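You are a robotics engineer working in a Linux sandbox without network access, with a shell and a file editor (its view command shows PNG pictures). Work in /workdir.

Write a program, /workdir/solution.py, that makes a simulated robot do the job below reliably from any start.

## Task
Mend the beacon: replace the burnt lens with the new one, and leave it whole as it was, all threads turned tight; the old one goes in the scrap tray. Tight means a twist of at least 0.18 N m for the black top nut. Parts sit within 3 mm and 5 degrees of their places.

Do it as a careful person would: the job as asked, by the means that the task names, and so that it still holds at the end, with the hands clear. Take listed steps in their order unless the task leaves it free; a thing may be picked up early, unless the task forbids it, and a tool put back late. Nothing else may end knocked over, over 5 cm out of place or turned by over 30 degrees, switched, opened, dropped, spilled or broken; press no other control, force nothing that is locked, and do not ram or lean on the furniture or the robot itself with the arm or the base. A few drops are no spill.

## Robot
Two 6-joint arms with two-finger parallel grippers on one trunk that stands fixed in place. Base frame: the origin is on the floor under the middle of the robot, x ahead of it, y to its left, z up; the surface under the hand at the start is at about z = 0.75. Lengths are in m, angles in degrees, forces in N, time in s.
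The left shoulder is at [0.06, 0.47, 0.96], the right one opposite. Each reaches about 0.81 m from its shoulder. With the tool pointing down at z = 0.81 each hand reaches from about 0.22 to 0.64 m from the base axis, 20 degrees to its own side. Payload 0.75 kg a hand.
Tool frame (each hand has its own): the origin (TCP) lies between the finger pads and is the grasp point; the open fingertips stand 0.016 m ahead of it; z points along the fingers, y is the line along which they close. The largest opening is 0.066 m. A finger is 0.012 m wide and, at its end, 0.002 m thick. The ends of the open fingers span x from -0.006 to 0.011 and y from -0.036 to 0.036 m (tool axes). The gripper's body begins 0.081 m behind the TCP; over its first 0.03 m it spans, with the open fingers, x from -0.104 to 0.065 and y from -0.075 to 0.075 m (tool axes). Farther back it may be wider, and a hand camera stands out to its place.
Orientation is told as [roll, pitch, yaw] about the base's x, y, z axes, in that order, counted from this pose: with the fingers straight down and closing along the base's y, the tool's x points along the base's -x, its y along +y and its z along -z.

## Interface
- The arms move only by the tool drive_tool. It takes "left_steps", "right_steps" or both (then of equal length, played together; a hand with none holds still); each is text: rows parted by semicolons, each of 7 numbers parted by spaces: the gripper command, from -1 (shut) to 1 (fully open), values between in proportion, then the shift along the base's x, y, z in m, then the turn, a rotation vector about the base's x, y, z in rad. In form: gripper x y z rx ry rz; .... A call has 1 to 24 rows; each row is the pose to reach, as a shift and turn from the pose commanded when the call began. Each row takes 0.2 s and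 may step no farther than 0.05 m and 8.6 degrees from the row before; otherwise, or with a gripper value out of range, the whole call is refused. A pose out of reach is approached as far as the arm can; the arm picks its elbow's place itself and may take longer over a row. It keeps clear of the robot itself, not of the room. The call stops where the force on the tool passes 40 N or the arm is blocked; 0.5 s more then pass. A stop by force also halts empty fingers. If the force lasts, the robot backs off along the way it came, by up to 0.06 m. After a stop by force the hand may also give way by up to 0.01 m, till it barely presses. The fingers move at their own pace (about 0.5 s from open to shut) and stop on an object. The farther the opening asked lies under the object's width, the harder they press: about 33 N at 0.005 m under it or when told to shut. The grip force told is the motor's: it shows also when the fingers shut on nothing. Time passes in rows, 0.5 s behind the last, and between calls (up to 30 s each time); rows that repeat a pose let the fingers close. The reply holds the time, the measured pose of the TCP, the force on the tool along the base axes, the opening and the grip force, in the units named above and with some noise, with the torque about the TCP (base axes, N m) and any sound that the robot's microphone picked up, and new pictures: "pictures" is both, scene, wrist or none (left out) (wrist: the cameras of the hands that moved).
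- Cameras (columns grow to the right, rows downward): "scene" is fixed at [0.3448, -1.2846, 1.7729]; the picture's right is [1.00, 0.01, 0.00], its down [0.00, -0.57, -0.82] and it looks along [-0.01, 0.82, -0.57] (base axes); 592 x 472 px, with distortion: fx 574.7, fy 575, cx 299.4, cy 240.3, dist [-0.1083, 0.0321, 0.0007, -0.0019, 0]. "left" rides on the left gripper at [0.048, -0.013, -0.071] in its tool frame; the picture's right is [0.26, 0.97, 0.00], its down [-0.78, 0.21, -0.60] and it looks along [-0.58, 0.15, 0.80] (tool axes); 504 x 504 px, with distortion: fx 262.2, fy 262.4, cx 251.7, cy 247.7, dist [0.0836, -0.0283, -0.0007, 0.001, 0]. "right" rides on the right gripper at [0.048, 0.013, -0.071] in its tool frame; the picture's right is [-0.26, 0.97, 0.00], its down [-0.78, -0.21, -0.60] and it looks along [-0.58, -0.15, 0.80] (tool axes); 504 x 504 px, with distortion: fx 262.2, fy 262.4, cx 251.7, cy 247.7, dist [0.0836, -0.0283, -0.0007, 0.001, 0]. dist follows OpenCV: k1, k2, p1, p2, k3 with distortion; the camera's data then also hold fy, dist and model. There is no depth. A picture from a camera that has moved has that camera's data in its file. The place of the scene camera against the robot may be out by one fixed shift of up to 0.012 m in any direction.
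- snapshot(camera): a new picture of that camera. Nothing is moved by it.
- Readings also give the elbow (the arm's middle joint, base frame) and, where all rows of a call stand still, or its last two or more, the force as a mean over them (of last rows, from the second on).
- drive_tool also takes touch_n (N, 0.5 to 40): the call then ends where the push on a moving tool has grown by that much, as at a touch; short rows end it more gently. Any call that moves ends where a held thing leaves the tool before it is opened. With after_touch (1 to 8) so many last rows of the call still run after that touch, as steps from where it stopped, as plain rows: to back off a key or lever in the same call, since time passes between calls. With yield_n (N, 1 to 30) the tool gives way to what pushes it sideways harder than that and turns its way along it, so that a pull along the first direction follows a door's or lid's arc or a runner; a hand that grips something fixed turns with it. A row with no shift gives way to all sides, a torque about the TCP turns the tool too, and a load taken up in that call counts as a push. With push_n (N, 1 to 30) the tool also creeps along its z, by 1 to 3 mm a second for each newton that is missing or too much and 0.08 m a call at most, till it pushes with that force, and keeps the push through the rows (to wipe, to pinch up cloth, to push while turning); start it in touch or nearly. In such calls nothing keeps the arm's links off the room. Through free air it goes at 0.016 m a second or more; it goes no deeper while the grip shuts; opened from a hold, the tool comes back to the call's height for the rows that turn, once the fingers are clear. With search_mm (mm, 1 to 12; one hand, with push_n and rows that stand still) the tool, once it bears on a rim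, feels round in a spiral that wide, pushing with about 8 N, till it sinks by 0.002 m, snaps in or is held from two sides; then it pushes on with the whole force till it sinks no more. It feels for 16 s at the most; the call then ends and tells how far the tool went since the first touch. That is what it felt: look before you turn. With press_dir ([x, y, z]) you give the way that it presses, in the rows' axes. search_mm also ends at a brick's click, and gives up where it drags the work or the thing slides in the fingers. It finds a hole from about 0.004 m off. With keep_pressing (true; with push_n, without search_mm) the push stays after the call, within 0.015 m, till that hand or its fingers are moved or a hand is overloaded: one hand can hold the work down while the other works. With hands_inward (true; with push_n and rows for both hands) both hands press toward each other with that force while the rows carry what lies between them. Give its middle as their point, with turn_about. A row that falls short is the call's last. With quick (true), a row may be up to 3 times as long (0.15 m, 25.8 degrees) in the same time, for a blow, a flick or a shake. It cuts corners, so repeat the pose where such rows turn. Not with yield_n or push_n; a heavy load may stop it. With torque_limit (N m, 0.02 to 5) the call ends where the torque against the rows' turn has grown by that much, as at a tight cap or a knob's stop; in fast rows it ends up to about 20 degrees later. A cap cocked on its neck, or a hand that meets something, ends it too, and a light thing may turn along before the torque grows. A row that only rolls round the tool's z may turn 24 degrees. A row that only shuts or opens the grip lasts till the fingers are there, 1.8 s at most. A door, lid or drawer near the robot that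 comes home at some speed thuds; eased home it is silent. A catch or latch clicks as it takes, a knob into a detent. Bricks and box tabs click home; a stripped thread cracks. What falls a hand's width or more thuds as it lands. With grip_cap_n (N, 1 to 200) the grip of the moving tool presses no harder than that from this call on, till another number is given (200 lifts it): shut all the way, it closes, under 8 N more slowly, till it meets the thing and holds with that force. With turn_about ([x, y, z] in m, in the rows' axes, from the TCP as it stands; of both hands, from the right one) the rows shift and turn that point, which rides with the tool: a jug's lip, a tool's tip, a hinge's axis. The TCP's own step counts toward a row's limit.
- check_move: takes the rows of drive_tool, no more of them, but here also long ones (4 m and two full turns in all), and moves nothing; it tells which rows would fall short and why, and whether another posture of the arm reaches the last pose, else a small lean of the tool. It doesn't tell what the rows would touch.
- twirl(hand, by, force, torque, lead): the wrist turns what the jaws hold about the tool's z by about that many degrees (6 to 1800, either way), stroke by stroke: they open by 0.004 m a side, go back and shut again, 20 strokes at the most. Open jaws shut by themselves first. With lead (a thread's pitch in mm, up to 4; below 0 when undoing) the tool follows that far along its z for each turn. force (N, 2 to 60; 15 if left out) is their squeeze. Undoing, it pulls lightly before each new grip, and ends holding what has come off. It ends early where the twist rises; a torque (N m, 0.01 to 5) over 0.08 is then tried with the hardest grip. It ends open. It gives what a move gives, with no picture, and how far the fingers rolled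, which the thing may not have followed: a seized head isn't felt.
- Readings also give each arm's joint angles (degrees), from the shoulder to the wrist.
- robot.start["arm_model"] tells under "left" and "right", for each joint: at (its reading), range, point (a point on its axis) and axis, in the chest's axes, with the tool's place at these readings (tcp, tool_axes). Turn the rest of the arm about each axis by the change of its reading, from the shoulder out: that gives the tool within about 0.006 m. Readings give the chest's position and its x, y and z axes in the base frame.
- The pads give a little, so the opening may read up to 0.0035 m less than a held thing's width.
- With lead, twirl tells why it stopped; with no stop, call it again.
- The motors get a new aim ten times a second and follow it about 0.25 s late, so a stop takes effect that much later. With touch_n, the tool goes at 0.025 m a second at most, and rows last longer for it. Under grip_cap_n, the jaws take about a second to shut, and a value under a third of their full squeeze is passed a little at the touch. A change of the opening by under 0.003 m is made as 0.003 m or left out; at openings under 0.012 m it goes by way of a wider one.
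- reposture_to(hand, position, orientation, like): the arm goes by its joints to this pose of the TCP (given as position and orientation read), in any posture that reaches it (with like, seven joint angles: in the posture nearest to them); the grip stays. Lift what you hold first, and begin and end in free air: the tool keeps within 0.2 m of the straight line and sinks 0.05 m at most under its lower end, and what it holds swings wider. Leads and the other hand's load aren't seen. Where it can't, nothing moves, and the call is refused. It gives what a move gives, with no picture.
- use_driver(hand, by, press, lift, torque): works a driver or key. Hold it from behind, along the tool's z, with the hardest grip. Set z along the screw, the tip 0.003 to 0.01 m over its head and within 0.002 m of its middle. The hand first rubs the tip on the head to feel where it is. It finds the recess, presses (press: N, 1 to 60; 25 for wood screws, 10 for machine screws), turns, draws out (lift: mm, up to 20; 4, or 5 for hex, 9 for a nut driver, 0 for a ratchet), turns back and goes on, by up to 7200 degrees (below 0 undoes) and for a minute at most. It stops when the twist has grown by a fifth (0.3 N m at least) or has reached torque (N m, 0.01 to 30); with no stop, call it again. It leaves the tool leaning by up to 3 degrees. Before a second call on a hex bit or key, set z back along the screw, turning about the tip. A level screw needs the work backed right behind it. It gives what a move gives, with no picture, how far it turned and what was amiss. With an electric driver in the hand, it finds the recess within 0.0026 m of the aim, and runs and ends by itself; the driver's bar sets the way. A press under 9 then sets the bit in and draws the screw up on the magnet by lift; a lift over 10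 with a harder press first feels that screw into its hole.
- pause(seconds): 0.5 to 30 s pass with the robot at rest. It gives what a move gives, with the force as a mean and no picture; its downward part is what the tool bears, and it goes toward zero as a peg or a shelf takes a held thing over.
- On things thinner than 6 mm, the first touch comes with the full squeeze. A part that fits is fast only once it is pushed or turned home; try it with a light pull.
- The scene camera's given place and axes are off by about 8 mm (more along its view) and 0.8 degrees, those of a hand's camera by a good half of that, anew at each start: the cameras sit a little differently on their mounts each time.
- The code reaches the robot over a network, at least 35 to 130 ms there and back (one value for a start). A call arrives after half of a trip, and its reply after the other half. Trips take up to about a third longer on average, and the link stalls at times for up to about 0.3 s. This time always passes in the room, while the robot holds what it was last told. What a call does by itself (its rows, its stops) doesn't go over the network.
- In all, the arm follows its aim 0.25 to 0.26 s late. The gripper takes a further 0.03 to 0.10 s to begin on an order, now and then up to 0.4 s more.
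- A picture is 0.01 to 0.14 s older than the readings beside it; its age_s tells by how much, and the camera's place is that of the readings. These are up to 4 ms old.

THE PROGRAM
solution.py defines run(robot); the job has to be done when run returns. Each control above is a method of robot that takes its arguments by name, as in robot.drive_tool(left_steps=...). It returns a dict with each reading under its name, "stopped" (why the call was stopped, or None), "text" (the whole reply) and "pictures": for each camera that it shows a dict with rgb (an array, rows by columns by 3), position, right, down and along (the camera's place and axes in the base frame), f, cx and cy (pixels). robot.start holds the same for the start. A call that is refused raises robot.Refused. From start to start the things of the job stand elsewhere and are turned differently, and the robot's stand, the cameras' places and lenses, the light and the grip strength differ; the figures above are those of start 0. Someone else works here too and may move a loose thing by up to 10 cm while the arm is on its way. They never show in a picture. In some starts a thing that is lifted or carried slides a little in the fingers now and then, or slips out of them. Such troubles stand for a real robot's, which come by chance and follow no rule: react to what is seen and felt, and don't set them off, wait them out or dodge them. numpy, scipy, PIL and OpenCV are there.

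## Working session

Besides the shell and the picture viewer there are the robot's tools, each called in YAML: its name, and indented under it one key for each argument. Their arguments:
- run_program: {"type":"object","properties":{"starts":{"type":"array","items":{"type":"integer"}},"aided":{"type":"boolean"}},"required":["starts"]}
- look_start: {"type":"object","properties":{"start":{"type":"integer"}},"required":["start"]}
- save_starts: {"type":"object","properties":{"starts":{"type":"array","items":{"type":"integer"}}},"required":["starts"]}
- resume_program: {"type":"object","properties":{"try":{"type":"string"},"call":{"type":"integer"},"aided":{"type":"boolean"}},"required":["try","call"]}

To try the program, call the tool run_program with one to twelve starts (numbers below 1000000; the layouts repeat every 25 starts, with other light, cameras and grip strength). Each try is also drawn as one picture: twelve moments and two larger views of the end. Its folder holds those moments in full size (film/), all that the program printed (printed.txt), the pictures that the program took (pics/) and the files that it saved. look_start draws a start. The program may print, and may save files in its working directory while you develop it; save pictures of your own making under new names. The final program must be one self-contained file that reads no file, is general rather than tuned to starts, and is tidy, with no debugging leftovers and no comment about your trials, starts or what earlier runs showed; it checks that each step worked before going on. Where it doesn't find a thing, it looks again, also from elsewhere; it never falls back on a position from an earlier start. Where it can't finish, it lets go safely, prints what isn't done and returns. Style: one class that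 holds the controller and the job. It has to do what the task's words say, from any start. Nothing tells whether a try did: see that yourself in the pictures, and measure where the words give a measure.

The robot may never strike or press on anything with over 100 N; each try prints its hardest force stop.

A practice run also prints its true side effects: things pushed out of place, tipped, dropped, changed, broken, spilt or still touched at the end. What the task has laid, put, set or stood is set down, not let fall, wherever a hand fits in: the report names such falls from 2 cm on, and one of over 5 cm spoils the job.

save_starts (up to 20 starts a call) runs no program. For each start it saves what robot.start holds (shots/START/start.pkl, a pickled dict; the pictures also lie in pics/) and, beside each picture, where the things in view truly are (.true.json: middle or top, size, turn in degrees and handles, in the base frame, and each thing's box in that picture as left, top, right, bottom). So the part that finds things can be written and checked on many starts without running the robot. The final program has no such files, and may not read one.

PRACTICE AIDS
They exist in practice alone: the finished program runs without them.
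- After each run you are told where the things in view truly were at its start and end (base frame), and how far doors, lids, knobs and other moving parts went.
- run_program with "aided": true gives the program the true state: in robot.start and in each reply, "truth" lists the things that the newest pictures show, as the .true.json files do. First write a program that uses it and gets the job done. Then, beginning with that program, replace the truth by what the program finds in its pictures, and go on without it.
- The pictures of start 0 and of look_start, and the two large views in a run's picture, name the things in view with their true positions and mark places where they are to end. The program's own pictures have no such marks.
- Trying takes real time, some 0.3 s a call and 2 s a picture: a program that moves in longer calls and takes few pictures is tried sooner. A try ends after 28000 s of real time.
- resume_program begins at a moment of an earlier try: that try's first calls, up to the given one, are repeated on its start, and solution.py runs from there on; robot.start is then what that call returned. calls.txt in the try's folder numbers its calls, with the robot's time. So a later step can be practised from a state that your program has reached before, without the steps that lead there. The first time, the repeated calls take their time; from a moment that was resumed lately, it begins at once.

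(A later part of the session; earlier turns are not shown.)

```bash
cd /workdir && wc -l src/*.py && cat build.sh && cat src/a_geometry.py
```

```text
  146 src/a_geometry.py
  331 src/b_vision.py
  875 src/c_job.py
 1352 total
#!/bin/sh
cd /workdir
cat src/a_geometry.py > solution.py; printf '\n\n' >> solution.py; cat src/b_vision.py src/c_job.py >> solution.py
[ "$1" = final ] || cat dev/trace.py >> solution.py
python -m py_compile solution.py && awk 'length>120{print FILENAME": "FNR": "length}' src/*.py
"""Replaces the burnt lens of a stack beacon with the new one.

The hand cameras find the things by their colours and measure them by their edges. The arms' own errors are learnt
from the same pictures. Every part is then moved by one routine that picks the hand, the grip and the way.
"""
import itertools
from types import SimpleNamespace

import cv2
import numpy as np
from scipy import ndimage
from scipy.spatial.transform import Rotation

HANDS = ("left", "right")
JOINTS = [0, 1, 3, 4, 5, 6]
UP = np.array([0.0, 0.0, 1.0])
TOOL_DOWN = np.diag([-1.0, 1.0, -1.0])
OPEN, PAD, GAZE = 0.066, np.array([0.002, 0.0, 0.009]), np.array([-0.3, 0.0, 0.95])
DEAD_BAND, SOFTNESS = np.radians([[0.30, 0.07, 0.51, 0.09, 0.11, 0.34], [0, 1.5, 1.5, 3.5, 2.8, 0]])
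HEADINGS, LEANS = np.arange(16) * np.pi / 8, np.radians([0, 10, 20, 35, 50, -15, -30])
HOVER, BARRED = 0.055, 100.0

TABLE, LAMP_FRONT, LAMP_LOW, PLATFORM_FRONT, PLATFORM_TOP = 0.75, 0.50, 1.02, 0.165, 0.92
SHELF_FRONT, SHELF_SIDE, SHELF_LOW, CELL = 0.34, 0.30, 1.09, 0.005
MAP_X, MAP_Y = np.arange(0.15, 0.8, CELL), np.arange(-0.65, 0.6, CELL)

PLATE_HALF, PLATE_LOW, PLATE_TOP, FLANGE_R, SOCKET_TOP = 0.055, 0.002, 0.012, 0.030, 0.036
LENS_R, BAND, HOLE_R, ROD_R, ROD_TOP = 0.025, 0.003, 0.0037, 0.003, 0.166
NUT_R, NECK_R, NECK_H, PITCH, THREAD_TURNS = 0.0137, 0.008, 0.011, 0.001, 6.3
TRAY_HALF, TRAY_FLOOR = 0.06, 0.004
HEIGHT = {"green": 0.032, "burnt": 0.032, "new": 0.032, "red": 0.032, "sounder": 0.024, "nut": 0.022,
          "tray": 0.028, "beacon": 0.1}
RADIUS = {**dict.fromkeys(HEIGHT, LENS_R), "nut": NUT_R, "tray": TRAY_HALF}
GRIP_HEIGHT = {**dict.fromkeys(HEIGHT, 0.020), "sounder": 0.0145, "nut": 0.016, "beacon": 0.141}
TITLE = {name: name + " lens" * (name in ("green", "burnt", "new", "red")) for name in HEIGHT}
BROKEN, MENDED = (["green", lens, "red", "sounder", "nut"] for lens in ("burnt", "new"))

WOOD, GREEN, RED, ORANGE, BROWN, WHITE, GREY, BLACK = range(8)
PAINT = {"green": GREEN, "burnt": BROWN, "new": ORANGE, "red": RED, "sounder": WHITE, "nut": BLACK,
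         "tray": RED, "beacon": GREEN}
DARK, BRIGHT, COOL, PALE, REDDER, ANY = range(6)


# ---- rigid motions; most of these also take arrays of poses

def pose(rotation=np.eye(3), position=(0, 0, 0)):
    out = np.zeros(np.broadcast_shapes(np.shape(rotation)[:-2], np.shape(position)[:-1]) + (4, 4))
    out[..., :3, :3], out[..., :3, 3], out[..., 3, 3] = rotation, position, 1
    return out


def turn(vector):
    return Rotation.from_rotvec(np.reshape(vector, (-1, 3))).as_matrix().reshape(np.shape(vector) + (3,))


def yawed(angle):
    return turn(np.multiply.outer(angle, UP))


def pitched(angle):
    return turn(np.multiply.outer(angle, [0, 1, 0]))


def tool_rotation(heading, lean=0.0):
    """Fingers down, the camera looking toward heading; lean swings the fingertips that way."""
    return yawed(heading) @ pitched(-lean) @ TOOL_DOWN


def inverse(T):
    return np.linalg.inv(T)


def apply(T, points):
    return points @ np.swapaxes(T[..., :3, :3], -1, -2) + (T[..., None, :3, 3] if np.ndim(points) > 1 else T[..., :3, 3])


def nudge(x):
    return pose(turn(x[3:6]), x[:3])


def gap(goal, T):
    """Shift and turn, along the outer frame's axes, that lead from T to goal."""
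    return np.r_[goal[:3, 3] - T[:3, 3], Rotation.from_matrix(goal[:3, :3] @ T[:3, :3].T).as_rotvec()]


def shifted(T, shift):
    return pose(T[..., :3, :3], T[..., :3, 3] + shift)


def length(v):
    return np.linalg.norm(v, axis=-1)


def unit(v):
    return v / (length(v)[..., None] + 1e-12)


def grid(*axes):
    return np.stack(np.meshgrid(*axes, indexing="ij"), -1).reshape(-1, len(axes))


def ring(n):
    a = np.arange(n) * 2 * np.pi / n
    return np.c_[np.cos(a), np.sin(a), 0 * a]


def jacobian(function, x, h=1e-5):
    y = function(x)
    return y, np.stack([(function(x + step) - y) / h for step in h * np.eye(len(x))], 1)


# ---- arm kinematics: all joint angles are zero where the arm stands straight up

def chain(arm, q):
    """The tool's pose, the six joint axes and a point on each."""
    R, at, axes, points = np.eye(3), arm.shoulder + 0 * q[..., :3], [], []
    for i, (axis, link) in enumerate(zip(np.eye(3)[[2, 1, 1, 2, 1, 2]], arm.links)):
        R = R @ turn(q[..., i, None] * axis)
        axes.append(R @ axis)
        points.append(at)
        at = at + link * R[..., 2]
    return pose(R, at), np.stack(axes, -2), np.stack(points, -2)


def forward(arm, q):
    return chain(arm, q)[0]


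def motions(arm, q):
    """Shift and turn of the tool for a unit turn of each joint, as columns."""
    T, axes, points = chain(arm, q)
    return np.c_[np.cross(axes, T[:3, 3] - points), axes].T


def backward(arm, T):
    """Joint angles for the tool pose T, elbow up; out of reach the elbow comes out straight."""
    upper, lower, hand = arm.links[[1, 2, 4]]
    x, y, z = np.moveaxis(T[..., :3, 3] - hand * T[..., :3, 2] - arm.shoulder, -1, 0)
    bend = np.arccos(np.clip((x * x + y * y + z * z - upper ** 2 - lower ** 2) / (2 * upper * lower), -1, 1))
    swing = np.arctan2(y, x)
    lift = np.arctan2(np.hypot(x, y), z) - np.arctan2(lower * np.sin(bend), upper + lower * np.cos(bend))
    M = pitched(-lift - bend) @ yawed(-swing) @ T[..., :3, :3]
    return np.stack([swing, lift, bend, np.arctan2(M[..., 1, 2], M[..., 0, 2]), np.arccos(M[..., 2, 2].clip(-1, 1)),
                     np.arctan2(M[..., 2, 1], -M[..., 2, 0])], -1)
```

```bash
cd /workdir && cat src/b_vision.py
```

```text
# ---- pictures

def make_view(picture):
    u, _, vt = np.linalg.svd(np.array([picture[k] for k in ("right", "down", "along")], float).T)
    image = cv2.GaussianBlur(np.asarray(picture["rgb"], np.float32), (0, 0), 0.7)
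    return SimpleNamespace(T=pose(u @ vt, picture["position"]), f=np.array([picture["f"], picture["fy"]]),
                           centre=np.array([picture["cx"], picture["cy"]]), dist=np.array(picture["dist"], float),
                           image=image, masks=colour_masks(image), blind=np.zeros(image.shape[:2], bool))


def colour_masks(image):
    """Which pixels may be of each colour, judged against the table's wood so that the light doesn't matter."""
    r, g, b = np.moveaxis(image, -1, 0)
    warm = (r > 1.3 * b) & (r < 2.6 * b) & (g > 1.1 * b) & (r > 1.05 * g) & (r < 1.7 * g) & (g > 50)
    wood = np.median(image[warm], 0) if warm.mean() > 0.01 else np.array([200, 160, 115])
    r, g, b = np.moveaxis(np.log((image + 6) / (wood + 6)), -1, 0)
    red, yellow, light = r - g, g - b, (r + g + b) / 3
    neutral = (abs(red + 0.24) < 0.15) & (abs(yellow + 0.34) < 0.16)
    return np.array([(abs(red) < 0.09) & (abs(yellow) < 0.12) & (light > -0.8),
                     (red < -0.35) & (yellow > -0.05),
                     (red > 0.3) & (yellow < 0.13),
                     (red > 0.12) & (yellow > 0.14) & (light > -1.15),
                     (red > -0.1) & (red < 0.36) & (yellow < 0.3) & (light < -0.65),
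                     neutral & (light > -0.55),
                     neutral & (light > -0.85) & (light < 0.05),
                     (red < 0) & (yellow < -0.15) & (light < -0.6)])


def to_pixels(view, points):
    """Pixels of points given in the camera's frame."""
    a, b = np.moveaxis((points[..., :2] / np.maximum(points[..., 2:], 1e-3)).clip(-1.8, 1.8), -1, 0)
    k1, k2, p1, p2, k3 = view.dist
    r2 = np.minimum(a * a + b * b, 2.2)
    g = 1 + r2 * (k1 + r2 * (k2 + r2 * k3))
    return np.stack([a * g + 2 * p1 * a * b + p2 * (r2 + 2 * a * a),
                     b * g + 2 * p2 * a * b + p1 * (r2 + 2 * b * b)], -1) * view.f + view.centre


def colours(view, pixels):
    flat = pixels.reshape(len(pixels), -1, 2).astype(np.float32)
    out = cv2.remap(view.image, flat[..., 0], flat[..., 1], cv2.INTER_LINEAR, borderMode=cv2.BORDER_REPLICATE)
    return out.reshape(*pixels.shape[:-1], 3)


def marked(mask, pixels):
    x, y = np.moveaxis(pixels.round().astype(int), -1, 0)
    return mask[y.clip(0, mask.shape[0] - 1), x.clip(0, mask.shape[1] - 1)]


def in_sight(view, pixels):
    return ((pixels > 4) & (pixels < np.array(view.blind.shape[::-1]) - 5)).all(-1) & ~marked(view.blind, pixels)


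def cover(view, points):
    """Marks the hull of these points (camera frame) as hiding what lies behind."""
    mask = np.zeros(view.blind.shape, np.uint8)
    cv2.fillConvexPoly(mask, cv2.convexHull(to_pixels(view, points).round().astype(np.int32)), 1)
    view.blind |= cv2.dilate(mask, np.ones((7, 7), np.uint8)) > 0


# ---- what the things look like; each stands on its own frame's origin

def seat_height(stack):
    return SOCKET_TOP + sum(HEIGHT[name] for name in stack)


def skin(name, stack):
    """Patches of a thing's surface, each as points, their normals and its colour."""
    def wall(r, middle, colour):
        out = np.vstack([ring(20)] * 2)
        return r * out + np.repeat([middle - 0.004, middle + 0.004], 20)[:, None] * UP, out, colour

    def ends(r, low, high, colour):
        points = np.vstack([k * r * ring(8) + z * UP for z in (low, high) for k in (0.5, 0.8)])
        return points, np.repeat([-UP, UP], 16, 0), colour

    if name == "beacon":
        plate = 0.046 * ring(20) + PLATE_TOP * UP, unit(ring(20) + 0.6 * UP), GREY
        return [plate] + [wall(LENS_R, seat_height(stack[:i]) + HEIGHT[part] / 2, PAINT[part])
                          for i, part in enumerate(stack) if part in ("green", "new", "red")]
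    if name == "tray":
        points = grid(*[np.linspace(-0.052, 0.052, 5)] * 2, [HEIGHT[name] / 2])
        return [(points, 0 * points + UP, RED)]
    if name == "nut":
        parts = wall(NUT_R, 0.0165, BLACK), wall(NECK_R, 0.0055, BLACK), ends(NUT_R, NECK_H, HEIGHT[name], BLACK)
        return [(np.vstack([p[0] for p in parts]), np.vstack([p[1] for p in parts]), BLACK)]
    if name == "sounder":
        return [ends(LENS_R, 0, HEIGHT[name], WHITE)]
    return [wall(LENS_R, HEIGHT[name] / 2, PAINT[name]), ends(LENS_R, 0, HEIGHT[name], BLACK)]


def likeness(view, name, stack, poses):
    """How well the colours agree with the thing at each pose (thing to camera), with other colours around it."""
    halo = 1.3 * np.hypot(RADIUS[name] * (1.4 if name == "tray" else 1), HEIGHT[name] / 2) * ring(16)
    pixels = to_pixels(view, apply(poses, HEIGHT[name] / 2 * UP)[:, None] + halo)
    counts = [(in_sight(view, pixels), ~marked(view.masks[PAINT[name]], pixels))]
    for points, normals, colour in skin(name, stack):
        points = apply(poses, points)
        facing = (normals @ np.swapaxes(poses[:, :3, :3], 1, 2) * unit(points)).sum(-1) < -0.2
        pixels = to_pixels(view, points)
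        counts.append((facing & in_sight(view, pixels), marked(view.masks[colour], pixels)))
    return np.min([((seen & right).sum(1) + 0.6) / (seen.sum(1) + 1) for seen, right in counts], 0)


def attitudes(name):
    """The ways a thing may stand or lie on the table."""
    if name in ("beacon", "tray"):
        return yawed(np.radians(np.arange(0, 90, 15)))
    lying = yawed(np.radians(np.arange(0, 360 if name == "nut" else 180, 20))) @ pitched(np.pi / 2)
    return np.concatenate([pitched(np.array([0, np.pi] if name == "nut" else [0])), lying])


# Outlines are rows of point (3), tangent (3), outward direction (3) and the kind of contrast there.

def edge(points, tangent, outward, kind):
    out = np.empty((len(points), 10))
    out[:, :3], out[:, 3:6], out[:, 6:9], out[:, 9] = points, tangent, outward, kind
    return out


def circle(r, z, kind, n=48):
    return edge(r * ring(n) + z * UP, np.cross(UP, ring(n)), ring(n), kind)


def facing_side(rows, eye):
    return (unit(eye - rows[:, :3]) * rows[:, 6:9]).sum(1)


def near_rim(r, z, eye, outward, kind):
    rows = circle(r, z, kind)
    rows = rows[facing_side(rows, eye) > 0.08]
    rows[:, 6:9] = outward * UP
    return rows


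def far_rim(r, z, eye, kind):
    rows = circle(r, z, kind)
    return rows[facing_side(rows, eye) < -0.05]


def flanks(r, low, high, eye, kind, n=6):
    reach = np.hypot(*eye[:2])
    a = np.repeat(np.arctan2(eye[1], eye[0]) + np.array([-1, 1]) * np.arccos(r / max(reach, r)), n)
    out = np.c_[np.cos(a), np.sin(a), 0 * a]
    rows = edge(r * out + np.tile(np.linspace(low, high, n), 2)[:, None] * UP, UP, out, kind)
    return rows if reach > 1.1 * r else rows[:0]


def square(half, low, high, eye, kind):
    sides = []
    for out in ring(4):
        along = np.cross(UP, out)
        points = half * (out + np.linspace(-0.84, 0.84, 16)[:, None] * along)
        sides.append(edge(points + (low if eye @ out > half else high) * UP, along, out, kind))
    return np.vstack(sides)


def drum(r, low, high, eye, kind, band=0.0):
    """A cylinder's silhouette; of one with black ends, the edges of its coloured wall where that shows."""
    rows = [flanks(r, low + 0.003, high - 0.003, eye, ANY if band else kind, 4)] * bool(length(eye[:2]) > abs(eye[2]))
    for z, outward in ((low, -1), (high, 1)):
        face_shows = (eye[2] - z) * outward > 0
        if face_shows:
            rows.append(far_rim(r, z, eye, kind))
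        if band or not face_shows:
            rows.append(near_rim(r, z - outward * band, eye, outward, BRIGHT if band else kind))
    return np.vstack(rows)


def unhidden(edges, eye, cylinders, behind=0):
    """The edge points with none of the cylinders (radius, low, high) before them or, if asked, behind them."""
    p = edges[:, :3]
    d = eye - p
    dz = np.where(abs(d[:, 2]) < 1e-9, 1e-9, d[:, 2])
    nearest = -(p[:, :2] * d[:, :2]).sum(1) / ((d[:, :2] ** 2).sum(1) + 1e-12)
    free = np.ones(len(p), bool)
    for r, low, high in cylinders:
        a, b = (low + 3e-4 - p[:, 2]) / dz, (high - 3e-4 - p[:, 2]) / dz
        first, last = np.maximum(np.minimum(a, b), -behind), np.minimum(np.maximum(a, b), 1)
        passes = length(p[:, :2] + np.clip(nearest, first, last)[:, None] * d[:, :2])
        own = (abs(length(p[:, :2]) - r) < 1e-3) & (p[:, 2] > low - 1e-3) & (p[:, 2] < high + 1e-3)
        free &= (last <= first) | (passes > np.where(own, r - 2e-4, r + 1e-3))
    return edges[free]


def outline(name, stack, eye):
    """The edges that a thing shows to an eye at this place in its own frame."""
    top = HEIGHT[name]
    if name == "tray":
        return square(TRAY_HALF, 0, top, eye, REDDER)
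    if name == "nut":
        solids = (NUT_R, NECK_H, top), (NECK_R, 0, NECK_H)
        return unhidden(np.vstack([drum(*solid, eye, DARK) for solid in solids]), eye, solids, behind=1)
    if name == "sounder":
        return drum(LENS_R, 0, top, eye, PALE)
    if name != "beacon":
        return drum(LENS_R, 0, top, eye, DARK, band=0 if name == "burnt" else BAND)
    top = seat_height(stack[:4])
    edges = [square(PLATE_HALF, PLATE_LOW, PLATE_TOP, eye, COOL), circle(FLANGE_R, PLATE_TOP, DARK),
             flanks(LENS_R, SOCKET_TOP + 0.004, top - 0.004, eye, ANY, 10)]
    if "sounder" in stack:
        edges += [far_rim(LENS_R, top, eye, PALE), near_rim(LENS_R, top - HEIGHT["sounder"], eye, -1, BRIGHT)]
    else:
        edges += [far_rim(LENS_R, top, eye, DARK), near_rim(LENS_R, top - BAND, eye, 1, BRIGHT)]
    cap = (NUT_R, top + NECK_H, ROD_TOP + 0.018) if "nut" in stack else (ROD_R, top, ROD_TOP)
    return unhidden(np.vstack(edges), eye, [(LENS_R, PLATE_TOP, top), cap])


def finger_outline(width):
    """The straight edges that both fingers show to their hand's camera, in the tool frame."""
    lines = (((-0.00155, 0.0, 0.016), (-0.364, 0.101, -1), np.linspace(0.002, 0.060, 20), (-1, -1, 0)),
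             ((-0.00155, 0.0, 0.016), (1, 0, 0), np.linspace(0.002, 0.0077, 6), (0, -1, 1)),
             ((0.00816, 0.00203, 0.016), (0.203, 0.430, -1), np.linspace(0.003, 0.036, 14), (1, 1, 1)))
    return np.vstack([edge((start + steps[:, None] * along + [0, width / 2, 0]) * side, along * side, out * side, DARK)
                      for side in np.array([[1, 1, 1], [1, -1, 1]]) for start, along, steps, out in lines])


def finger_hulls(width):
    corners = np.array([(-0.002, 0, 0.016), (0.0085, 0, 0.016), (0.0085, 0.002, 0.016), (-0.026, 0.007, -0.052),
                        (0.021, 0.006, -0.045), (0.021, 0.03, -0.042), (-0.026, 0.03, -0.052)]) + [0, width / 2, 0]
    return corners, corners * [1, -1, 1]


# ---- fitting outlines to a picture

def project(view, T, edges):
    """Pixels and outward normals of edges; T leads from their frame to the camera's."""
    at, ahead, outside = (to_pixels(view, apply(T, edges[:, :3] + 1e-4 * d)) for d in (0, edges[:, 3:6], edges[:, 6:9]))
    normals = unit((ahead - at)[:, ::-1] * [1, -1])
    return at, normals * np.sign(((outside - at) * normals).sum(1))[:, None]


def contrast(inside, outside, kind):
    a, b = inside.mean(-1), outside.mean(-1)
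    level, step = (a + b) / 2 + 25, inside - outside
    tint = inside / (a[..., None] + 25) - outside / (b[..., None] + 25)
    return np.choose(kind.astype(int), [(b - a) / level, (a - b) / level, tint[..., 2] - tint[..., 0],
                                        step[..., 2] / level, 0.5 * (tint[..., 0] - tint[..., 1]),
                                        np.sqrt((step ** 2).mean(-1)) / level])


def find_edges(view, at, normals, kind, reach):
    """How far along each normal the matching edge lies, and how clear it is."""
    s = np.arange(-reach - 2, reach + 2.01, 0.5)
    line = at[:, None] + s[:, None] * normals[:, None]
    across = (normals[:, ::-1] * [1, -1])[:, None]
    profile = sum(colours(view, line + k * across) for k in (-1, 0, 1)) / 3
    g, s = contrast(profile[:, :-4], profile[:, 4:], kind[:, None]), s[2:-2]
    peaks = np.zeros_like(g)
    peaks[:, 1:-1] = np.where((g[:, 1:-1] >= g[:, :-2]) & (g[:, 1:-1] > g[:, 2:]), g[:, 1:-1], 0)
    best = np.argmax(np.minimum(peaks, 0.25 + 0.1 * peaks) * np.exp(-0.5 * (s / reach) ** 2), 1)
    rows = np.arange(len(at))
    near = profile[rows[:, None], (best[:, None] + np.arange(-3, 8)).clip(0, profile.shape[1] - 1)]
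    step = near[:, -1] - near[:, 0]
    share = (((near - near[:, :1]) * step[:, None]).sum(-1) / ((step ** 2).sum(-1)[:, None] + 1e-6)).clip(0, 1)
    return s[best] + 2.75 - 0.5 * share.sum(1), peaks[rows, best]


def fit(view, edges_from, T, spread, reaches=(10, 8, 5, 3, 2, 2)):
    """Moves the pose T (thing to camera), within spread, till the outline lies on the picture's edges."""
    x, prior = np.zeros(6), np.diag(np.asarray(spread, float) ** -2)
    for reach in reaches:
        now = T @ nudge(x)
        edges = edges_from(inverse(now)[:3, 3])
        at, normals = project(view, now, edges)
        seen = in_sight(view, at)
        if seen.sum() < 12:
            return SimpleNamespace(T=T, score=0.0, share=0.0)
        edges, at, normals = edges[seen], at[seen], normals[seen]
        offset, clear = find_edges(view, at, normals, edges[:, 9], reach)
        found, trust = at + offset[:, None] * normals, np.clip(clear / 0.12, 0, 1) * (clear > 0.03)
        miss, J = jacobian(lambda x: ((to_pixels(view, apply(T @ nudge(x), edges[:, :3])) - found) * normals).sum(1), x)
        step = np.zeros(6)
        for i in range(6):
            weight = 4 * trust / (1 + ((miss + J @ step) / max(0.6, reach * 0.6 ** (i + 1))) ** 2) ** 2
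            information = J.T @ (J * weight[:, None])
            step = -np.linalg.solve(information + prior, J.T @ (weight * miss) + prior @ x)
        x = x + step
    good = (abs(miss + J @ step) < 1.2) & (trust > 0.3)
    return SimpleNamespace(T=T @ nudge(x), score=good.mean(), share=seen.mean(), edges=edges, good=good,
                           covariance=np.linalg.inv(information + prior))


def best_shift(view, T, edges, shifts):
    """Of the shifts (camera frame), the one that lays the edges best on the picture."""
    normals = 2.0 * project(view, T, edges)[1][:, None]
    at = to_pixels(view, apply(T, edges[:, :3])[:, None] + shifts)
    merit = contrast(colours(view, at - normals), colours(view, at + normals), edges[:, 9:]).clip(-0.1, 0.3)
    return shifts[np.where(in_sight(view, at), merit, 0.05).mean(0).argmax()]


def measure(view, name, stack, T, span, tilt=0.1):
    """Fits a thing that shows within span pixels of where the pose T (thing to camera) has it."""
    edges = outline(name, stack, inverse(T)[:3, 3])
    middle = apply(T, edges[:, :3].mean(0))
    steps = np.arange(-span, span + 1, 2.0) * middle[2] / view.f[0]
    flat = grid(steps, steps, [0])
    seen = middle + best_shift(view, T, edges, np.vstack([(middle + flat) * k - middle for k in (0.93, 1, 1.07)]))
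    T = pose(turn(np.cross(unit(middle), unit(seen)))) @ shifted(T, unit(middle) * (length(seen) - length(middle)))
    spread = [0.02] * 3 + [tilt, tilt, 0.15 if name in ("beacon", "tray") else 1e-4]
    return fit(view, lambda eye: outline(name, stack, eye), T, spread, (8, 6, 4, 3, 2, 2))


def detect(view, name, stack, to_camera, taken=()):
    """The best fit of a thing anywhere on the table but at the places that are taken, or None."""
    middle = HEIGHT[name] / 2 * UP
    spots = grid(MAP_X, MAP_Y, [TABLE + middle[2]])
    pixels = to_pixels(view, apply(to_camera, spots))
    painted = view.masks[[patch[2] for patch in skin(name, stack)]].any(0)
    likely = in_sight(view, pixels) & marked(ndimage.maximum_filter(painted, 31 if name == "beacon" else 5), pixels)
    for place in taken:
        likely &= length(spots - place) > 0.03
    spots = spots[likely]
    if not len(spots):
        return None
    poses = np.array([to_camera @ pose(R, spots - R @ middle) for R in attitudes(name)])
    merit, fits = np.array([likeness(view, name, stack, T) for T in poses]), []
    for _ in range(4):
        near = length(spots - spots[merit.max(0).argmax()]) < 0.025
        local = np.where(near, merit, 0)
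        for i in np.argsort(-local.max(1))[:6]:
            if local[i].max() > max(0.5, local.max() - 0.25):
                fits.append(measure(view, name, stack, poses[i, local[i].argmax()], 6, tilt=0.15))
        merit[:, near] = 0
    for found in fits:
        height = apply(inverse(to_camera) @ found.T, middle)[2] - TABLE - middle[2]
        found.merit = found.score * likeness(view, name, stack, found.T[None])[0] * (found.share > 0.6) \
            * (-0.045 < height < 0.07)
    return max((found for found in fits if found.merit > 0.45), key=lambda found: found.merit, default=None)
```

```bash
cd /workdir && sed -n 1,420p src/c_job.py
```

```text
# ---- what the planner works with

def upright(position):
    return pose(position=position)


def holding(name, lean):
    """An upright part's pose in the frame of a tool that grips it with this lean."""
    R = tool_rotation(0, lean).T
    return pose(R, PAD * [name != "nut", 1, 1] - GRIP_HEIGHT[name] * R[:, 2])


def middle_of(name, place):
    return apply(place, HEIGHT[name] / 2 * UP)


def flipped(name, place):
    return place @ pose(pitched(np.pi), HEIGHT[name] * UP)


def settled(name, place):
    """A measured pose, less the tilt that is only noise. Of the parts, only the nut has a top and a bottom."""
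    if place[2, 2] < -0.3 and name != "nut":
        place = flipped(name, place)
    axis = place[:3, 2]
    true = np.sign(axis[2]) * UP if abs(axis[2]) > 0.993 else unit(axis * [1, 1, 0]) if abs(axis[2]) < 0.2 else axis
    R = turn(np.cross(axis, true)) @ place[:3, :3]
    return pose(R, middle_of(name, place) - HEIGHT[name] / 2 * R[:, 2])


def hull_of(radius, height):
    return np.vstack([radius * ring(24), radius * ring(24) + height * UP])


def hand_spheres():
    """The open hand as rows of centre (tool frame) and radius."""
    fingers = [tip + t * (root - tip) for hull in finger_hulls(OPEN) for tip, root in zip(hull[[0, 1, 2, 0]], hull[3:])
               for t in (0, 0.2, 0.45, 0.8, 1.2)]
    body = grid([-0.08, -0.04, 0, 0.04], [-0.05, 0, 0.05], [-0.106], [0.025])
    return np.vstack([np.c_[fingers, np.zeros(len(fingers))], body, [0.05, 0, -0.085, 0.022], [0, 0, -0.15, 0.05]])


def distance_to(solid, points):
    """A solid is a pose and, in its frame, a square's half width, a radius around that, and its lower and upper end."""
    T, half, radius, low, high = solid
    x, y, z = np.moveaxis(apply(inverse(T), points), -1, 0)
    side = np.hypot((abs(x) - half).clip(0), (abs(y) - half).clip(0)) - radius
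    return np.hypot(side.clip(0), np.maximum(low - z, z - high).clip(0))


def penalty(value, fine, least):
    return ((fine - value) / (fine - least)).clip(0, 2) ** 2 + BARRED * (value < least)


def cheapest(cost):
    return np.unravel_index(cost.argmin(), cost.shape)


def require(condition, trouble):
    if not condition:
        raise RuntimeError(trouble)


class BeaconRepair:
    def __init__(self, robot):
        self.robot, self.random = robot, np.random.default_rng(0)
        self.arms = [self.make_arm(hand) for hand in HANDS]
        self.read(robot.start)
        # For each arm six joint offsets and a shift of its foot; then the beacon's x, y, z and turn.
        spread = np.r_[np.radians([1.2, 1.0, 1.2, 3.0, 2.5, 3.0]), 0.004, 0.004, 0.003]
        self.state, self.covariance = np.zeros(22), np.diag(np.r_[spread, spread, np.zeros(4)] ** 2)
        self.stack, self.unscrewed, self.tight = list(BROKEN), 0.0, False
        self.places = {name: upright([0.4, 0.0, TABLE]) for name in ("new", "tray")}
        self.missing, self.refuted, self.home = {"beacon", "new", "tray"}, [], None
        self.votes, self.room = np.zeros((2, len(MAP_X), len(MAP_Y)))
        self.surveyed, self.checked, self.mishaps = False, False, 0

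    # ---- readings and the calibrated arms

    def make_arm(self, hand):
        start, first = self.robot.start, 9 * HANDS.index(hand)
        model, chest = start["arm_model"][hand], np.array(start["chest position"])
        points = chest + np.array(model["point"])[JOINTS]
        T = pose(np.transpose(model["tool_axes"]), chest + model["tcp"])
        links = length(np.diff([points[1], points[2], points[4], T[:3, 3]], axis=0))
        arm = SimpleNamespace(hand=hand, side=np.sign(points[1, 1]), shoulder=points[1], errors=slice(first, first + 9),
                              links=np.array([0, *links[:2], 0, links[2], 0]), grip=1.0, part=None, held=None,
                              resting=True, mounts=[])
        q = arm.sighted = backward(arm, T)
        arm.signs = np.sign((chain(arm, q)[1] * np.array(model["axis"])[JOINTS]).sum(1))
        arm.zero = q - arm.signs * np.radians(model["at"])[JOINTS]
        arm.limits = np.sort(arm.signs * np.radians(np.add(model["range"], [2, -2]))[JOINTS].T + arm.zero, 0)
        arm.mount = inverse(forward(arm, q)) @ make_view(start["pictures"][hand]).T
        return arm

    def read(self, reply):
        """Takes in a reply; the tool's pose, which is told more finely, refines the joint angles."""
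        for arm in self.arms:
            told = {key[len(arm.hand) + 1:]: value for key, value in reply.items() if key.startswith(arm.hand)}
            q = arm.signs * np.radians(told["joint angles"])[JOINTS] + arm.zero
            rotation = Rotation.from_euler("xyz", told["orientation"], degrees=True).as_matrix() @ TOOL_DOWN
            weight = np.array([20, 20, 20, 4, 4, 4])
            miss, J = weight * gap(pose(rotation, told["position"]), forward(arm, q)), weight[:, None] * motions(arm, q)
            arm.q, arm.angles = q + np.linalg.solve(J.T @ J + np.eye(6), J.T @ miss), list(told["joint angles"])
            arm.width, arm.push, arm.twist = told["width"], told["contact_force"][2], told["torque"][2]
        return reply

    def tool(self, arm, q=None, state=None):
        """Where the tool truly is at the joint readings q."""
        errors = (self.state if state is None else state)[arm.errors]
        return shifted(forward(arm, (arm.q if q is None else q) + errors[:6]), errors[6:])

    def joints_for(self, arm, goal):
        errors = self.state[arm.errors]
        return backward(arm, shifted(goal, -errors[6:])) - errors[:6]

    def camera(self, view, state=None):
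        return self.tool(view.arm, view.q, state) @ view.arm.mount

    def beacon(self, state=None):
        state = self.state if state is None else state
        return pose(yawed(state[21]), state[18:21])

    def on_rod(self, height):
        return upright(self.state[18:21] + height * UP)

    def seat(self, name):
        """The height in the beacon at which a part sits, or will sit."""
        below = self.stack[:self.stack.index(name)] if name in self.stack else self.stack
        return seat_height(below) + (name == "nut") * PITCH * np.clip(self.unscrewed, 0, THREAD_TURNS)

    def load(self, arm):
        return self.tool(arm) @ arm.held

    def azimuth(self, arm, point):
        return np.arctan2(*(point - arm.shoulder)[1::-1])

    # ---- moving

    def give(self, arm, q):
        """How far each joint sags under the weight it bears, and how far friction holds it back."""
        T, axes, points = chain(arm, q)
        wrist, tip = ((np.cross(UP, point - points) * axes).sum(1) for point in (points[4], T[:3, 3]))
        sag = -np.radians(0.7) * wrist - (SOFTNESS + np.radians(3.3) * (arm.part == "beacon")) * tip
        return sag, DEAD_BAND + np.minimum(0.62 * abs(sag), 0.02) * np.eye(6)[1]

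    def anchor(self, arm):
        """Commands the pose that the arm is in; rows count from the commanded pose, which a stop leaves unknown."""
        arm.command = forward(arm, arm.q + self.give(arm, arm.q)[0])
        angles = Rotation.from_matrix(arm.command[:3, :3] @ TOOL_DOWN).as_euler("xyz", degrees=True)
        self.read(self.robot.reposture_to(hand=arm.hand, position=arm.command[:3, 3].tolist(),
                                          orientation=angles.tolist(), like=arm.angles))

    def drive(self, arm, track, **options):
        """Sends the joints along track, each led by its sag and friction. Tells why it stopped, if it did."""
        for first in range(0, len(track), 24):
            last, aims = arm.q, []
            slack = backward(arm, arm.command) - arm.q - self.give(arm, arm.q)[0]
            for q in np.clip(track[first:first + 24], *arm.limits):
                way = np.sign(q - last) * (abs(q - last) > 2e-4)
                last = np.where(way != 0, q, last)
                sag, band = self.give(arm, last)
                slack = np.where(way != 0, way * np.clip(way * slack, 0.9 * band, band + 0.005), slack)
                aims.append(forward(arm, last + slack + sag))
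            rows = ";".join(" ".join(f"{v:.6f}" for v in (arm.grip, *gap(aim, arm.command))) for aim in aims)
            stopped = self.read(self.robot.drive_tool(**{f"{arm.hand}_steps": rows}, **options))["stopped"]
            arm.command = aims[-1]
            if stopped or "push_n" in options:
                self.anchor(arm)
            if arm.part and arm.width < 1.3 * RADIUS[arm.part]:
                name, arm.part = arm.part, None
                self.lose(name, self.load(arm)[:3, 3])
                raise RuntimeError(f"the {TITLE[name]} slipped out of the fingers")
            if stopped:
                return stopped
        return None

    def between(self, arm, start, end, t):
        """Joint angles at the fractions t of the tool's straight way between two postures."""
        start, end, t = start[..., None, :], end[..., None, :], t[:, None]
        a, b = (self.tool(arm, q)[..., :3, 3] for q in (start, end))
        return self.joints_for(arm, pose(self.tool(arm, start + t * (end - start))[..., :3, :3], a + t * (b - a)))

    def line(self, arm, start, end, pace):
        way = gap(self.tool(arm, end), self.tool(arm, start))
        rows = int(1.5 * max(length(way[:3]) / pace, length(way[3:]) / 0.1, length(end - start) / 0.12)) + 1
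        t = np.linspace(0, 1, rows + 1)[1:]
        return self.between(arm, start, end, t * t * (3 - 2 * t))

    def move(self, arm, goal, pace=0.015, **options):
        return self.drive(arm, self.line(arm, arm.q, self.joints_for(arm, goal), pace), **options)

    def rise(self, arm, height, pace=0.015, **options):
        return self.move(arm, shifted(self.tool(arm), height * UP), pace, **options)

    def reach(self, arm, goal, pace=0.015, **options):
        """Goes straight to goal and makes up for what the soft joints leave out."""
        for _ in range(3):
            require(not self.move(arm, goal, pace, **options), "the hand met something")
            if length(gap(goal, self.tool(arm))[:3]) < 0.002:
                return
        require(length(gap(goal, self.tool(arm))[:3]) < 0.005, "the hand didn't get to its place")

    def aim(self, arm, point, target):
        """Swings a point (tool frame) over target with the wrist alone, whose joints make the finest steps."""
        for _ in range(6):
            miss, J = jacobian(lambda q: (apply(self.tool(arm, q), point) - target)[:2], arm.q)
            if length(miss) < 0.0005:
                return
            self.drive(arm, [arm.q - np.r_[0, 0, 0, 0.85 * np.linalg.solve(J[:, 3:5], miss).clip(-0.03, 0.03), 0]])

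    def open(self, arm):
        arm.grip, arm.part = 1.0, None
        self.drive(arm, [arm.q])

    def shut(self, arm, name, force):
        arm.grip = -1.0
        self.drive(arm, [arm.q] * 3, grip_cap_n=force)
        return abs(arm.width + 0.0015 - 2 * RADIUS[name]) < 0.004

    def lower(self, arm, floor):
        """Lowers the load till it stands on something, and tells how far above the height floor that is."""
        after = self.load(arm)[2, 3]
        for attempt in range(4):
            before, goal = after, min(after, floor) - 0.006
            stopped = self.rise(arm, goal - before, 0.003, touch_n=4)
            after = self.load(arm)[2, 3]
            if (stopped or after > goal + 0.003) and (after < floor + 0.002 or attempt and after > before - 0.001):
                break
        return after - floor

    # ---- planning

    def solids(self, arm):
        beacon, top = self.beacon(), seat_height(self.stack[:4])
        doubt = min(0.1, 0.01 + 2 * np.sqrt(self.covariance[18, 18])) * ("beacon" in self.missing)
        other = self.tool(next(each for each in self.arms if each is not arm))
        return [(upright(TABLE * UP), 2, 0, -1, 0), (upright([PLATFORM_FRONT - 1, 0, 0]), 1, 0, 0, PLATFORM_TOP),
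                (upright([max(LAMP_FRONT, beacon[0, 3] + 0.13) + 1, 0, 0]), 1, 0, LAMP_LOW, 2),
                (upright([SHELF_FRONT + 1, max(SHELF_SIDE, beacon[1, 3] + 0.2) + 1, 0]), 1, 0, SHELF_LOW, 2),
                (other @ upright([-0.02, 0, 0]), 0, 0.1, -0.25, 0.016),
                (beacon, PLATE_HALF, 0, -0.03, PLATE_TOP), (beacon, 0, LENS_R + doubt, 0, top),
                (beacon, 0, NUT_R + doubt, 0, ROD_TOP + 0.018 * ("nut" in self.stack) + min(doubt, 0.03)),
                *[(place, 0, RADIUS[name], 0, HEIGHT[name]) for name, place in self.places.items()
                  if name != "tray" and name not in self.missing]]

    def room_at(self, points):
        """How far it is from these points to anything but bare table."""
        cells = (np.moveaxis(points[..., :2] - [MAP_X[0], MAP_Y[0]], -1, 0) / CELL).round().astype(int)
        return self.room[cells[0].clip(0, len(MAP_X) - 1), cells[1].clip(0, len(MAP_Y) - 1)]

    def strain(self, arm, q, loaded=False):
        """What postures cost: little with joints and hand well clear, BARRED or more where they are out of bounds."""
        spare = np.minimum(q - arm.limits[0], arm.limits[1] - q).min(-1)
        cost = (penalty(spare, 0.25, 0.03) + 2 * penalty(q[..., 2], 0.75, 0.33) + penalty(q[..., 4], 0.6, 0.25)
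                + penalty(-abs(q[..., 3]), -0.5, -1.8) + 0.05 * q[..., 5] ** 2)
        possible, spheres, errors = cost < BARRED, HAND_SPHERES, self.state[arm.errors]
        if loaded:
            size = np.hypot(RADIUS[arm.part], HEIGHT[arm.part] / 2)
            spheres = np.vstack([spheres, np.r_[middle_of(arm.part, arm.held), size]])
        T, _, joints = chain(arm, q[possible] + errors[:6])
        forearm = joints[:, 4:5] + np.array([[0], [0.3], [0.6]]) * (joints[:, 2:3] - joints[:, 4:5])
        points = np.concatenate([apply(T, spheres[:, :3]), forearm], 1) + errors[6:]
        radii = np.r_[spheres[:, 3], 0.05, 0.045, 0.045]
        near = sum(2 * penalty((distance_to(solid, points) - radii).min(1), 0.02, 0.002) for solid in self.solids(arm))
        over_clutter = (1 - (self.room_at(points) - radii) / 0.015).clip(0, 1)
        cost[possible] += near + (0.2 * over_clutter / (1 + ((points[..., 2] - radii - TABLE) / 0.03) ** 2)).sum(1)
        return cost

    def rate(self, arm, poses):
        """The strain of tool poses; after mishaps, chance has a say, so that the same choice isn't made forever."""
        cost = self.strain(arm, self.joints_for(arm, poses))
        return cost + 0.2 * min(self.mishaps, 5) * self.random.random(cost.shape)

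    def travel(self, arm, goal):
        """Takes the best way to goal by two corners, each above or drawn back from an end. The other arm makes room."""
        def corners(T):
            back, height = grid([0, 0.07, 0.15], [0, 0.9, 0.97, 1.03]).T[..., None]
            homeward = unit((arm.shoulder - T[:3, 3]) * [1, 1, 0])
            return self.joints_for(arm, shifted(T, back * homeward + (height - T[2, 3]).clip(0) * UP))

        def leg_cost(start, end):
            strain = self.strain(arm, self.between(arm, start, end, np.linspace(0, 1, 17)[1:]), bool(arm.part))
            far = length((self.tool(arm, end) - self.tool(arm, start))[..., :3, 3]) + 0.02 * length(end - start)
            return far * (1 + strain.mean(-1)) + BARRED * (strain.max(-1) > worst)

        for other in self.arms:
            if other is not arm:
                self.rest(other)
        worst = self.strain(arm, arm.q[None], bool(arm.part))[0] + BARRED / 2
        first, second, end = corners(self.tool(arm)), corners(goal), self.joints_for(arm, goal)
        cost = leg_cost(arm.q, first)[:, None] + leg_cost(first[:, None], second) + leg_cost(second, end)
        require(cost.min() < BARRED, "there is no clear way for the hand")
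        stops = [arm.q, first[cheapest(cost)[0]], second[cheapest(cost)[1]], end]
        arm.resting = False
        legs = [self.line(arm, a, b, 0.035) for a, b in zip(stops, stops[1:]) if length(b - a) > 1e-3]
        require(not self.drive(arm, np.vstack(legs or [end])), "the hand met something on its way")

    def rest(self, arm):
        if not arm.resting:
            self.travel(arm, pose(tool_rotation(-arm.side, 0.1), [0.21, 0.33 * arm.side, 1.07]))
            arm.resting = True

    def grips(self, arm, places, held):
        """For each place and heading, the tool's pose with a part so held standing there, and what that costs."""
        T = places[:, None] @ pose(yawed(HEADINGS)) @ inverse(held)
        rod = length(places[0, :2, 3] - self.state[18:20]) < 0.01
        above = shifted(T, (self.state[20] + 0.22 - T[..., 2:3, 3]) * UP if rod else HOVER * UP)
        lean = np.arccos(np.clip(-T[..., 2, 2], -1, 1))
        return T, self.rate(arm, T) + self.rate(arm, above) + (6 if rod else 1.5) * lean ** 2

    def spots(self, room, clear):
        """Places on the table with this much room around them, clear of the beacon and the loose things."""
        spots = grid(MAP_X[::4], MAP_Y[::4], [TABLE])
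        free = self.room_at(spots) > room
        for axis in (self.state[18:20], self.state[18:20] if self.home is None else self.home):
            free &= length(spots[:, :2] - axis) > clear
        for name, place in self.places.items():
            free &= (length((spots - middle_of(name, place))[:, :2]) > room + 0.02 + RADIUS[name]) | (name in self.missing)
        require(free.any(), "there is no room on the table")
        return spots[free]

    def parking(self, origin, goal):
        """Some places for a part on its way from origin to goal, and what each costs."""
        spots = self.spots(0.04, 0.125)
        cost = 3 * (length(spots - origin) + length(spots - goal)) + penalty(self.room_at(spots), 0.07, 0.04)
        order = np.argsort(cost)
        keep = np.r_[order[:30], order[30::max(1, len(order) // 40)]]
        return upright(spots[keep]), cost[keep]

    # ---- looking

    def look(self, arm):
        view = make_view(self.robot.snapshot(camera=arm.hand)["pictures"][arm.hand])
        view.arm, view.q = arm, arm.q
        if len(arm.mounts) < 3:
            self.calibrate_camera(arm, view)
        for hull in finger_hulls(arm.width):
            cover(view, apply(inverse(arm.mount), hull))
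        if arm.part:
            seen = measure(view, arm.part, [], inverse(arm.mount) @ arm.held, 16)
            if seen.score > 0.6:
                arm.held = arm.mount @ seen.T
            cover(view, apply(inverse(arm.mount) @ arm.held, hull_of(RADIUS[arm.part], HEIGHT[arm.part])))
        return view

    def calibrate_camera(self, arm, view):
        """Finds how the camera sits on its mount from the outline of the fingers."""
        edges, T = finger_outline(arm.width), inverse(forward(arm, arm.q)) @ view.T
        across, deep = np.arange(-0.012, 0.0121, 0.001), np.arange(-0.021, 0.0211, 0.0015)
        shift = best_shift(view, inverse(T), edges[edges[:, 2] > -0.01], grid(across, across, deep) @ T[:3, :3])
        arm.mounts.append(fit(view, lambda eye: edges, shifted(inverse(T), shift), [0.004] * 3 + [0.005] * 3))
        best = max(arm.mounts, key=lambda mount: mount.score)
        if best.score > 0.7:
            arm.mount = inverse(best.T)

    def view_of(self, arm, target, swing=0.0, lean=0.25, distance=0.26):
        """Looks at target as nearly from that side, with that lean and from that far as the arm well can."""
        swings, leans, distances = grid(swing + np.arange(-1.2, 1.3, 0.3), lean + np.arange(-0.2, 0.7, 0.2),
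                                        distance + np.arange(-0.06, 0.2, 0.06)).T
        R = tool_rotation(self.azimuth(arm, target) + swings, leans)
        T = pose(R, target - R @ arm.mount[:3, 3] - distances[:, None] * (R @ GAZE))
        cost = self.rate(arm, T) + 2 * (swings - swing) ** 2 + 2 * abs(leans - lean) + 10 * abs(distances - distance)
        if cost.min() < BARRED:
            self.travel(arm, T[cost.argmin()])
        return self.look(arm)

    def nearest_arms(self, point):
        return sorted(self.arms, key=lambda arm: length(point - arm.shoulder))

    def search(self, hint):
        """Views of the place hinted at from several sides, then of the whole table."""
        near, far = self.nearest_arms(hint)
        for arm, swing in ((near, 0), (near, 1.2), (near, -1.2), (far, 0)):
            yield self.view_of(arm, hint, swing, distance=0.32)
        for arm in (far, near):
            for x, y, swing in ((0.35, 0.0, 0.5), (0.55, 0.05, -0.5), (0.5, 0.25, 0.0), (0.33, 0.25, -0.8)):
                yield self.view_of(arm, np.array([x, y * arm.side, TABLE]), swing * arm.side, 0.2, 0.38)

    def confirm(self, view, name, place, span):
        """The pose of a thing that shows within span pixels of where it is expected, or None."""
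        seen = measure(view, name, self.stack, inverse(self.camera(view)) @ place, span)
        if seen.score > 0.6 and likeness(view, name, self.stack, seen.T[None])[0] > 0.45:
            return settled(name, self.camera(view) @ seen.T)
        return None

    def is_on_rod(self, view, name, within):
        place = self.on_rod(self.seat(name))
        seen = self.confirm(view, name, place, 4)
        return seen is not None and length(seen[:3, 3] - place[:3, 3]) < within

    def shows(self, view, place, radius, colour):
        """Whether the ground in a circle around place has this colour, as far as it is in sight."""
        pixels = to_pixels(view, apply(inverse(self.camera(view)) @ place, np.vstack([radius * ring(36), [0, 0, 0]])))
        seen = in_sight(view, pixels)
        return (seen & ~marked(view.masks[colour], pixels)).sum() <= 0.2 * seen.sum()

    def sight_beacon(self, view):
        to_camera = inverse(self.camera(view))
        seen = measure(view, "beacon", self.stack, to_camera @ self.beacon(), 6)
        if seen.score < 0.7 or "beacon" in self.missing:
            seen = detect(view, "beacon", self.stack, to_camera) or seen
        return seen.score > 0.6 and self.learn(view, seen)

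    def learn(self, view, seen):
        """Refines the arm's errors and the beacon's place by a fit of the beacon, unless that makes no sense."""
        def miss(state):
            return gap(inverse(self.camera(view, state) @ seen.T) @ self.beacon(state) @ quarters, np.eye(4))

        arm, turned = view.arm, inverse(self.beacon()) @ self.camera(view) @ seen.T
        quarters = pose(yawed(np.round(np.arctan2(turned[1, 0], turned[0, 0]) * 2 / np.pi) * np.pi / 2))
        noise = 4 * seen.covariance + np.diag([3e-4] * 3 + [2e-3] * 3) ** 2
        drift = np.zeros(22)
        drift[arm.errors] = np.r_[0.0007 + 0.002 * abs(view.q - arm.sighted), [2e-4] * 3]
        for slid, twisted in ((0.001, 0.02), (0.05, 0.5)):
            drift[18:] = slid, slid, 0, twisted
            state, covariance = self.state, self.covariance + np.diag(drift ** 2)
            for _ in range(3):
```

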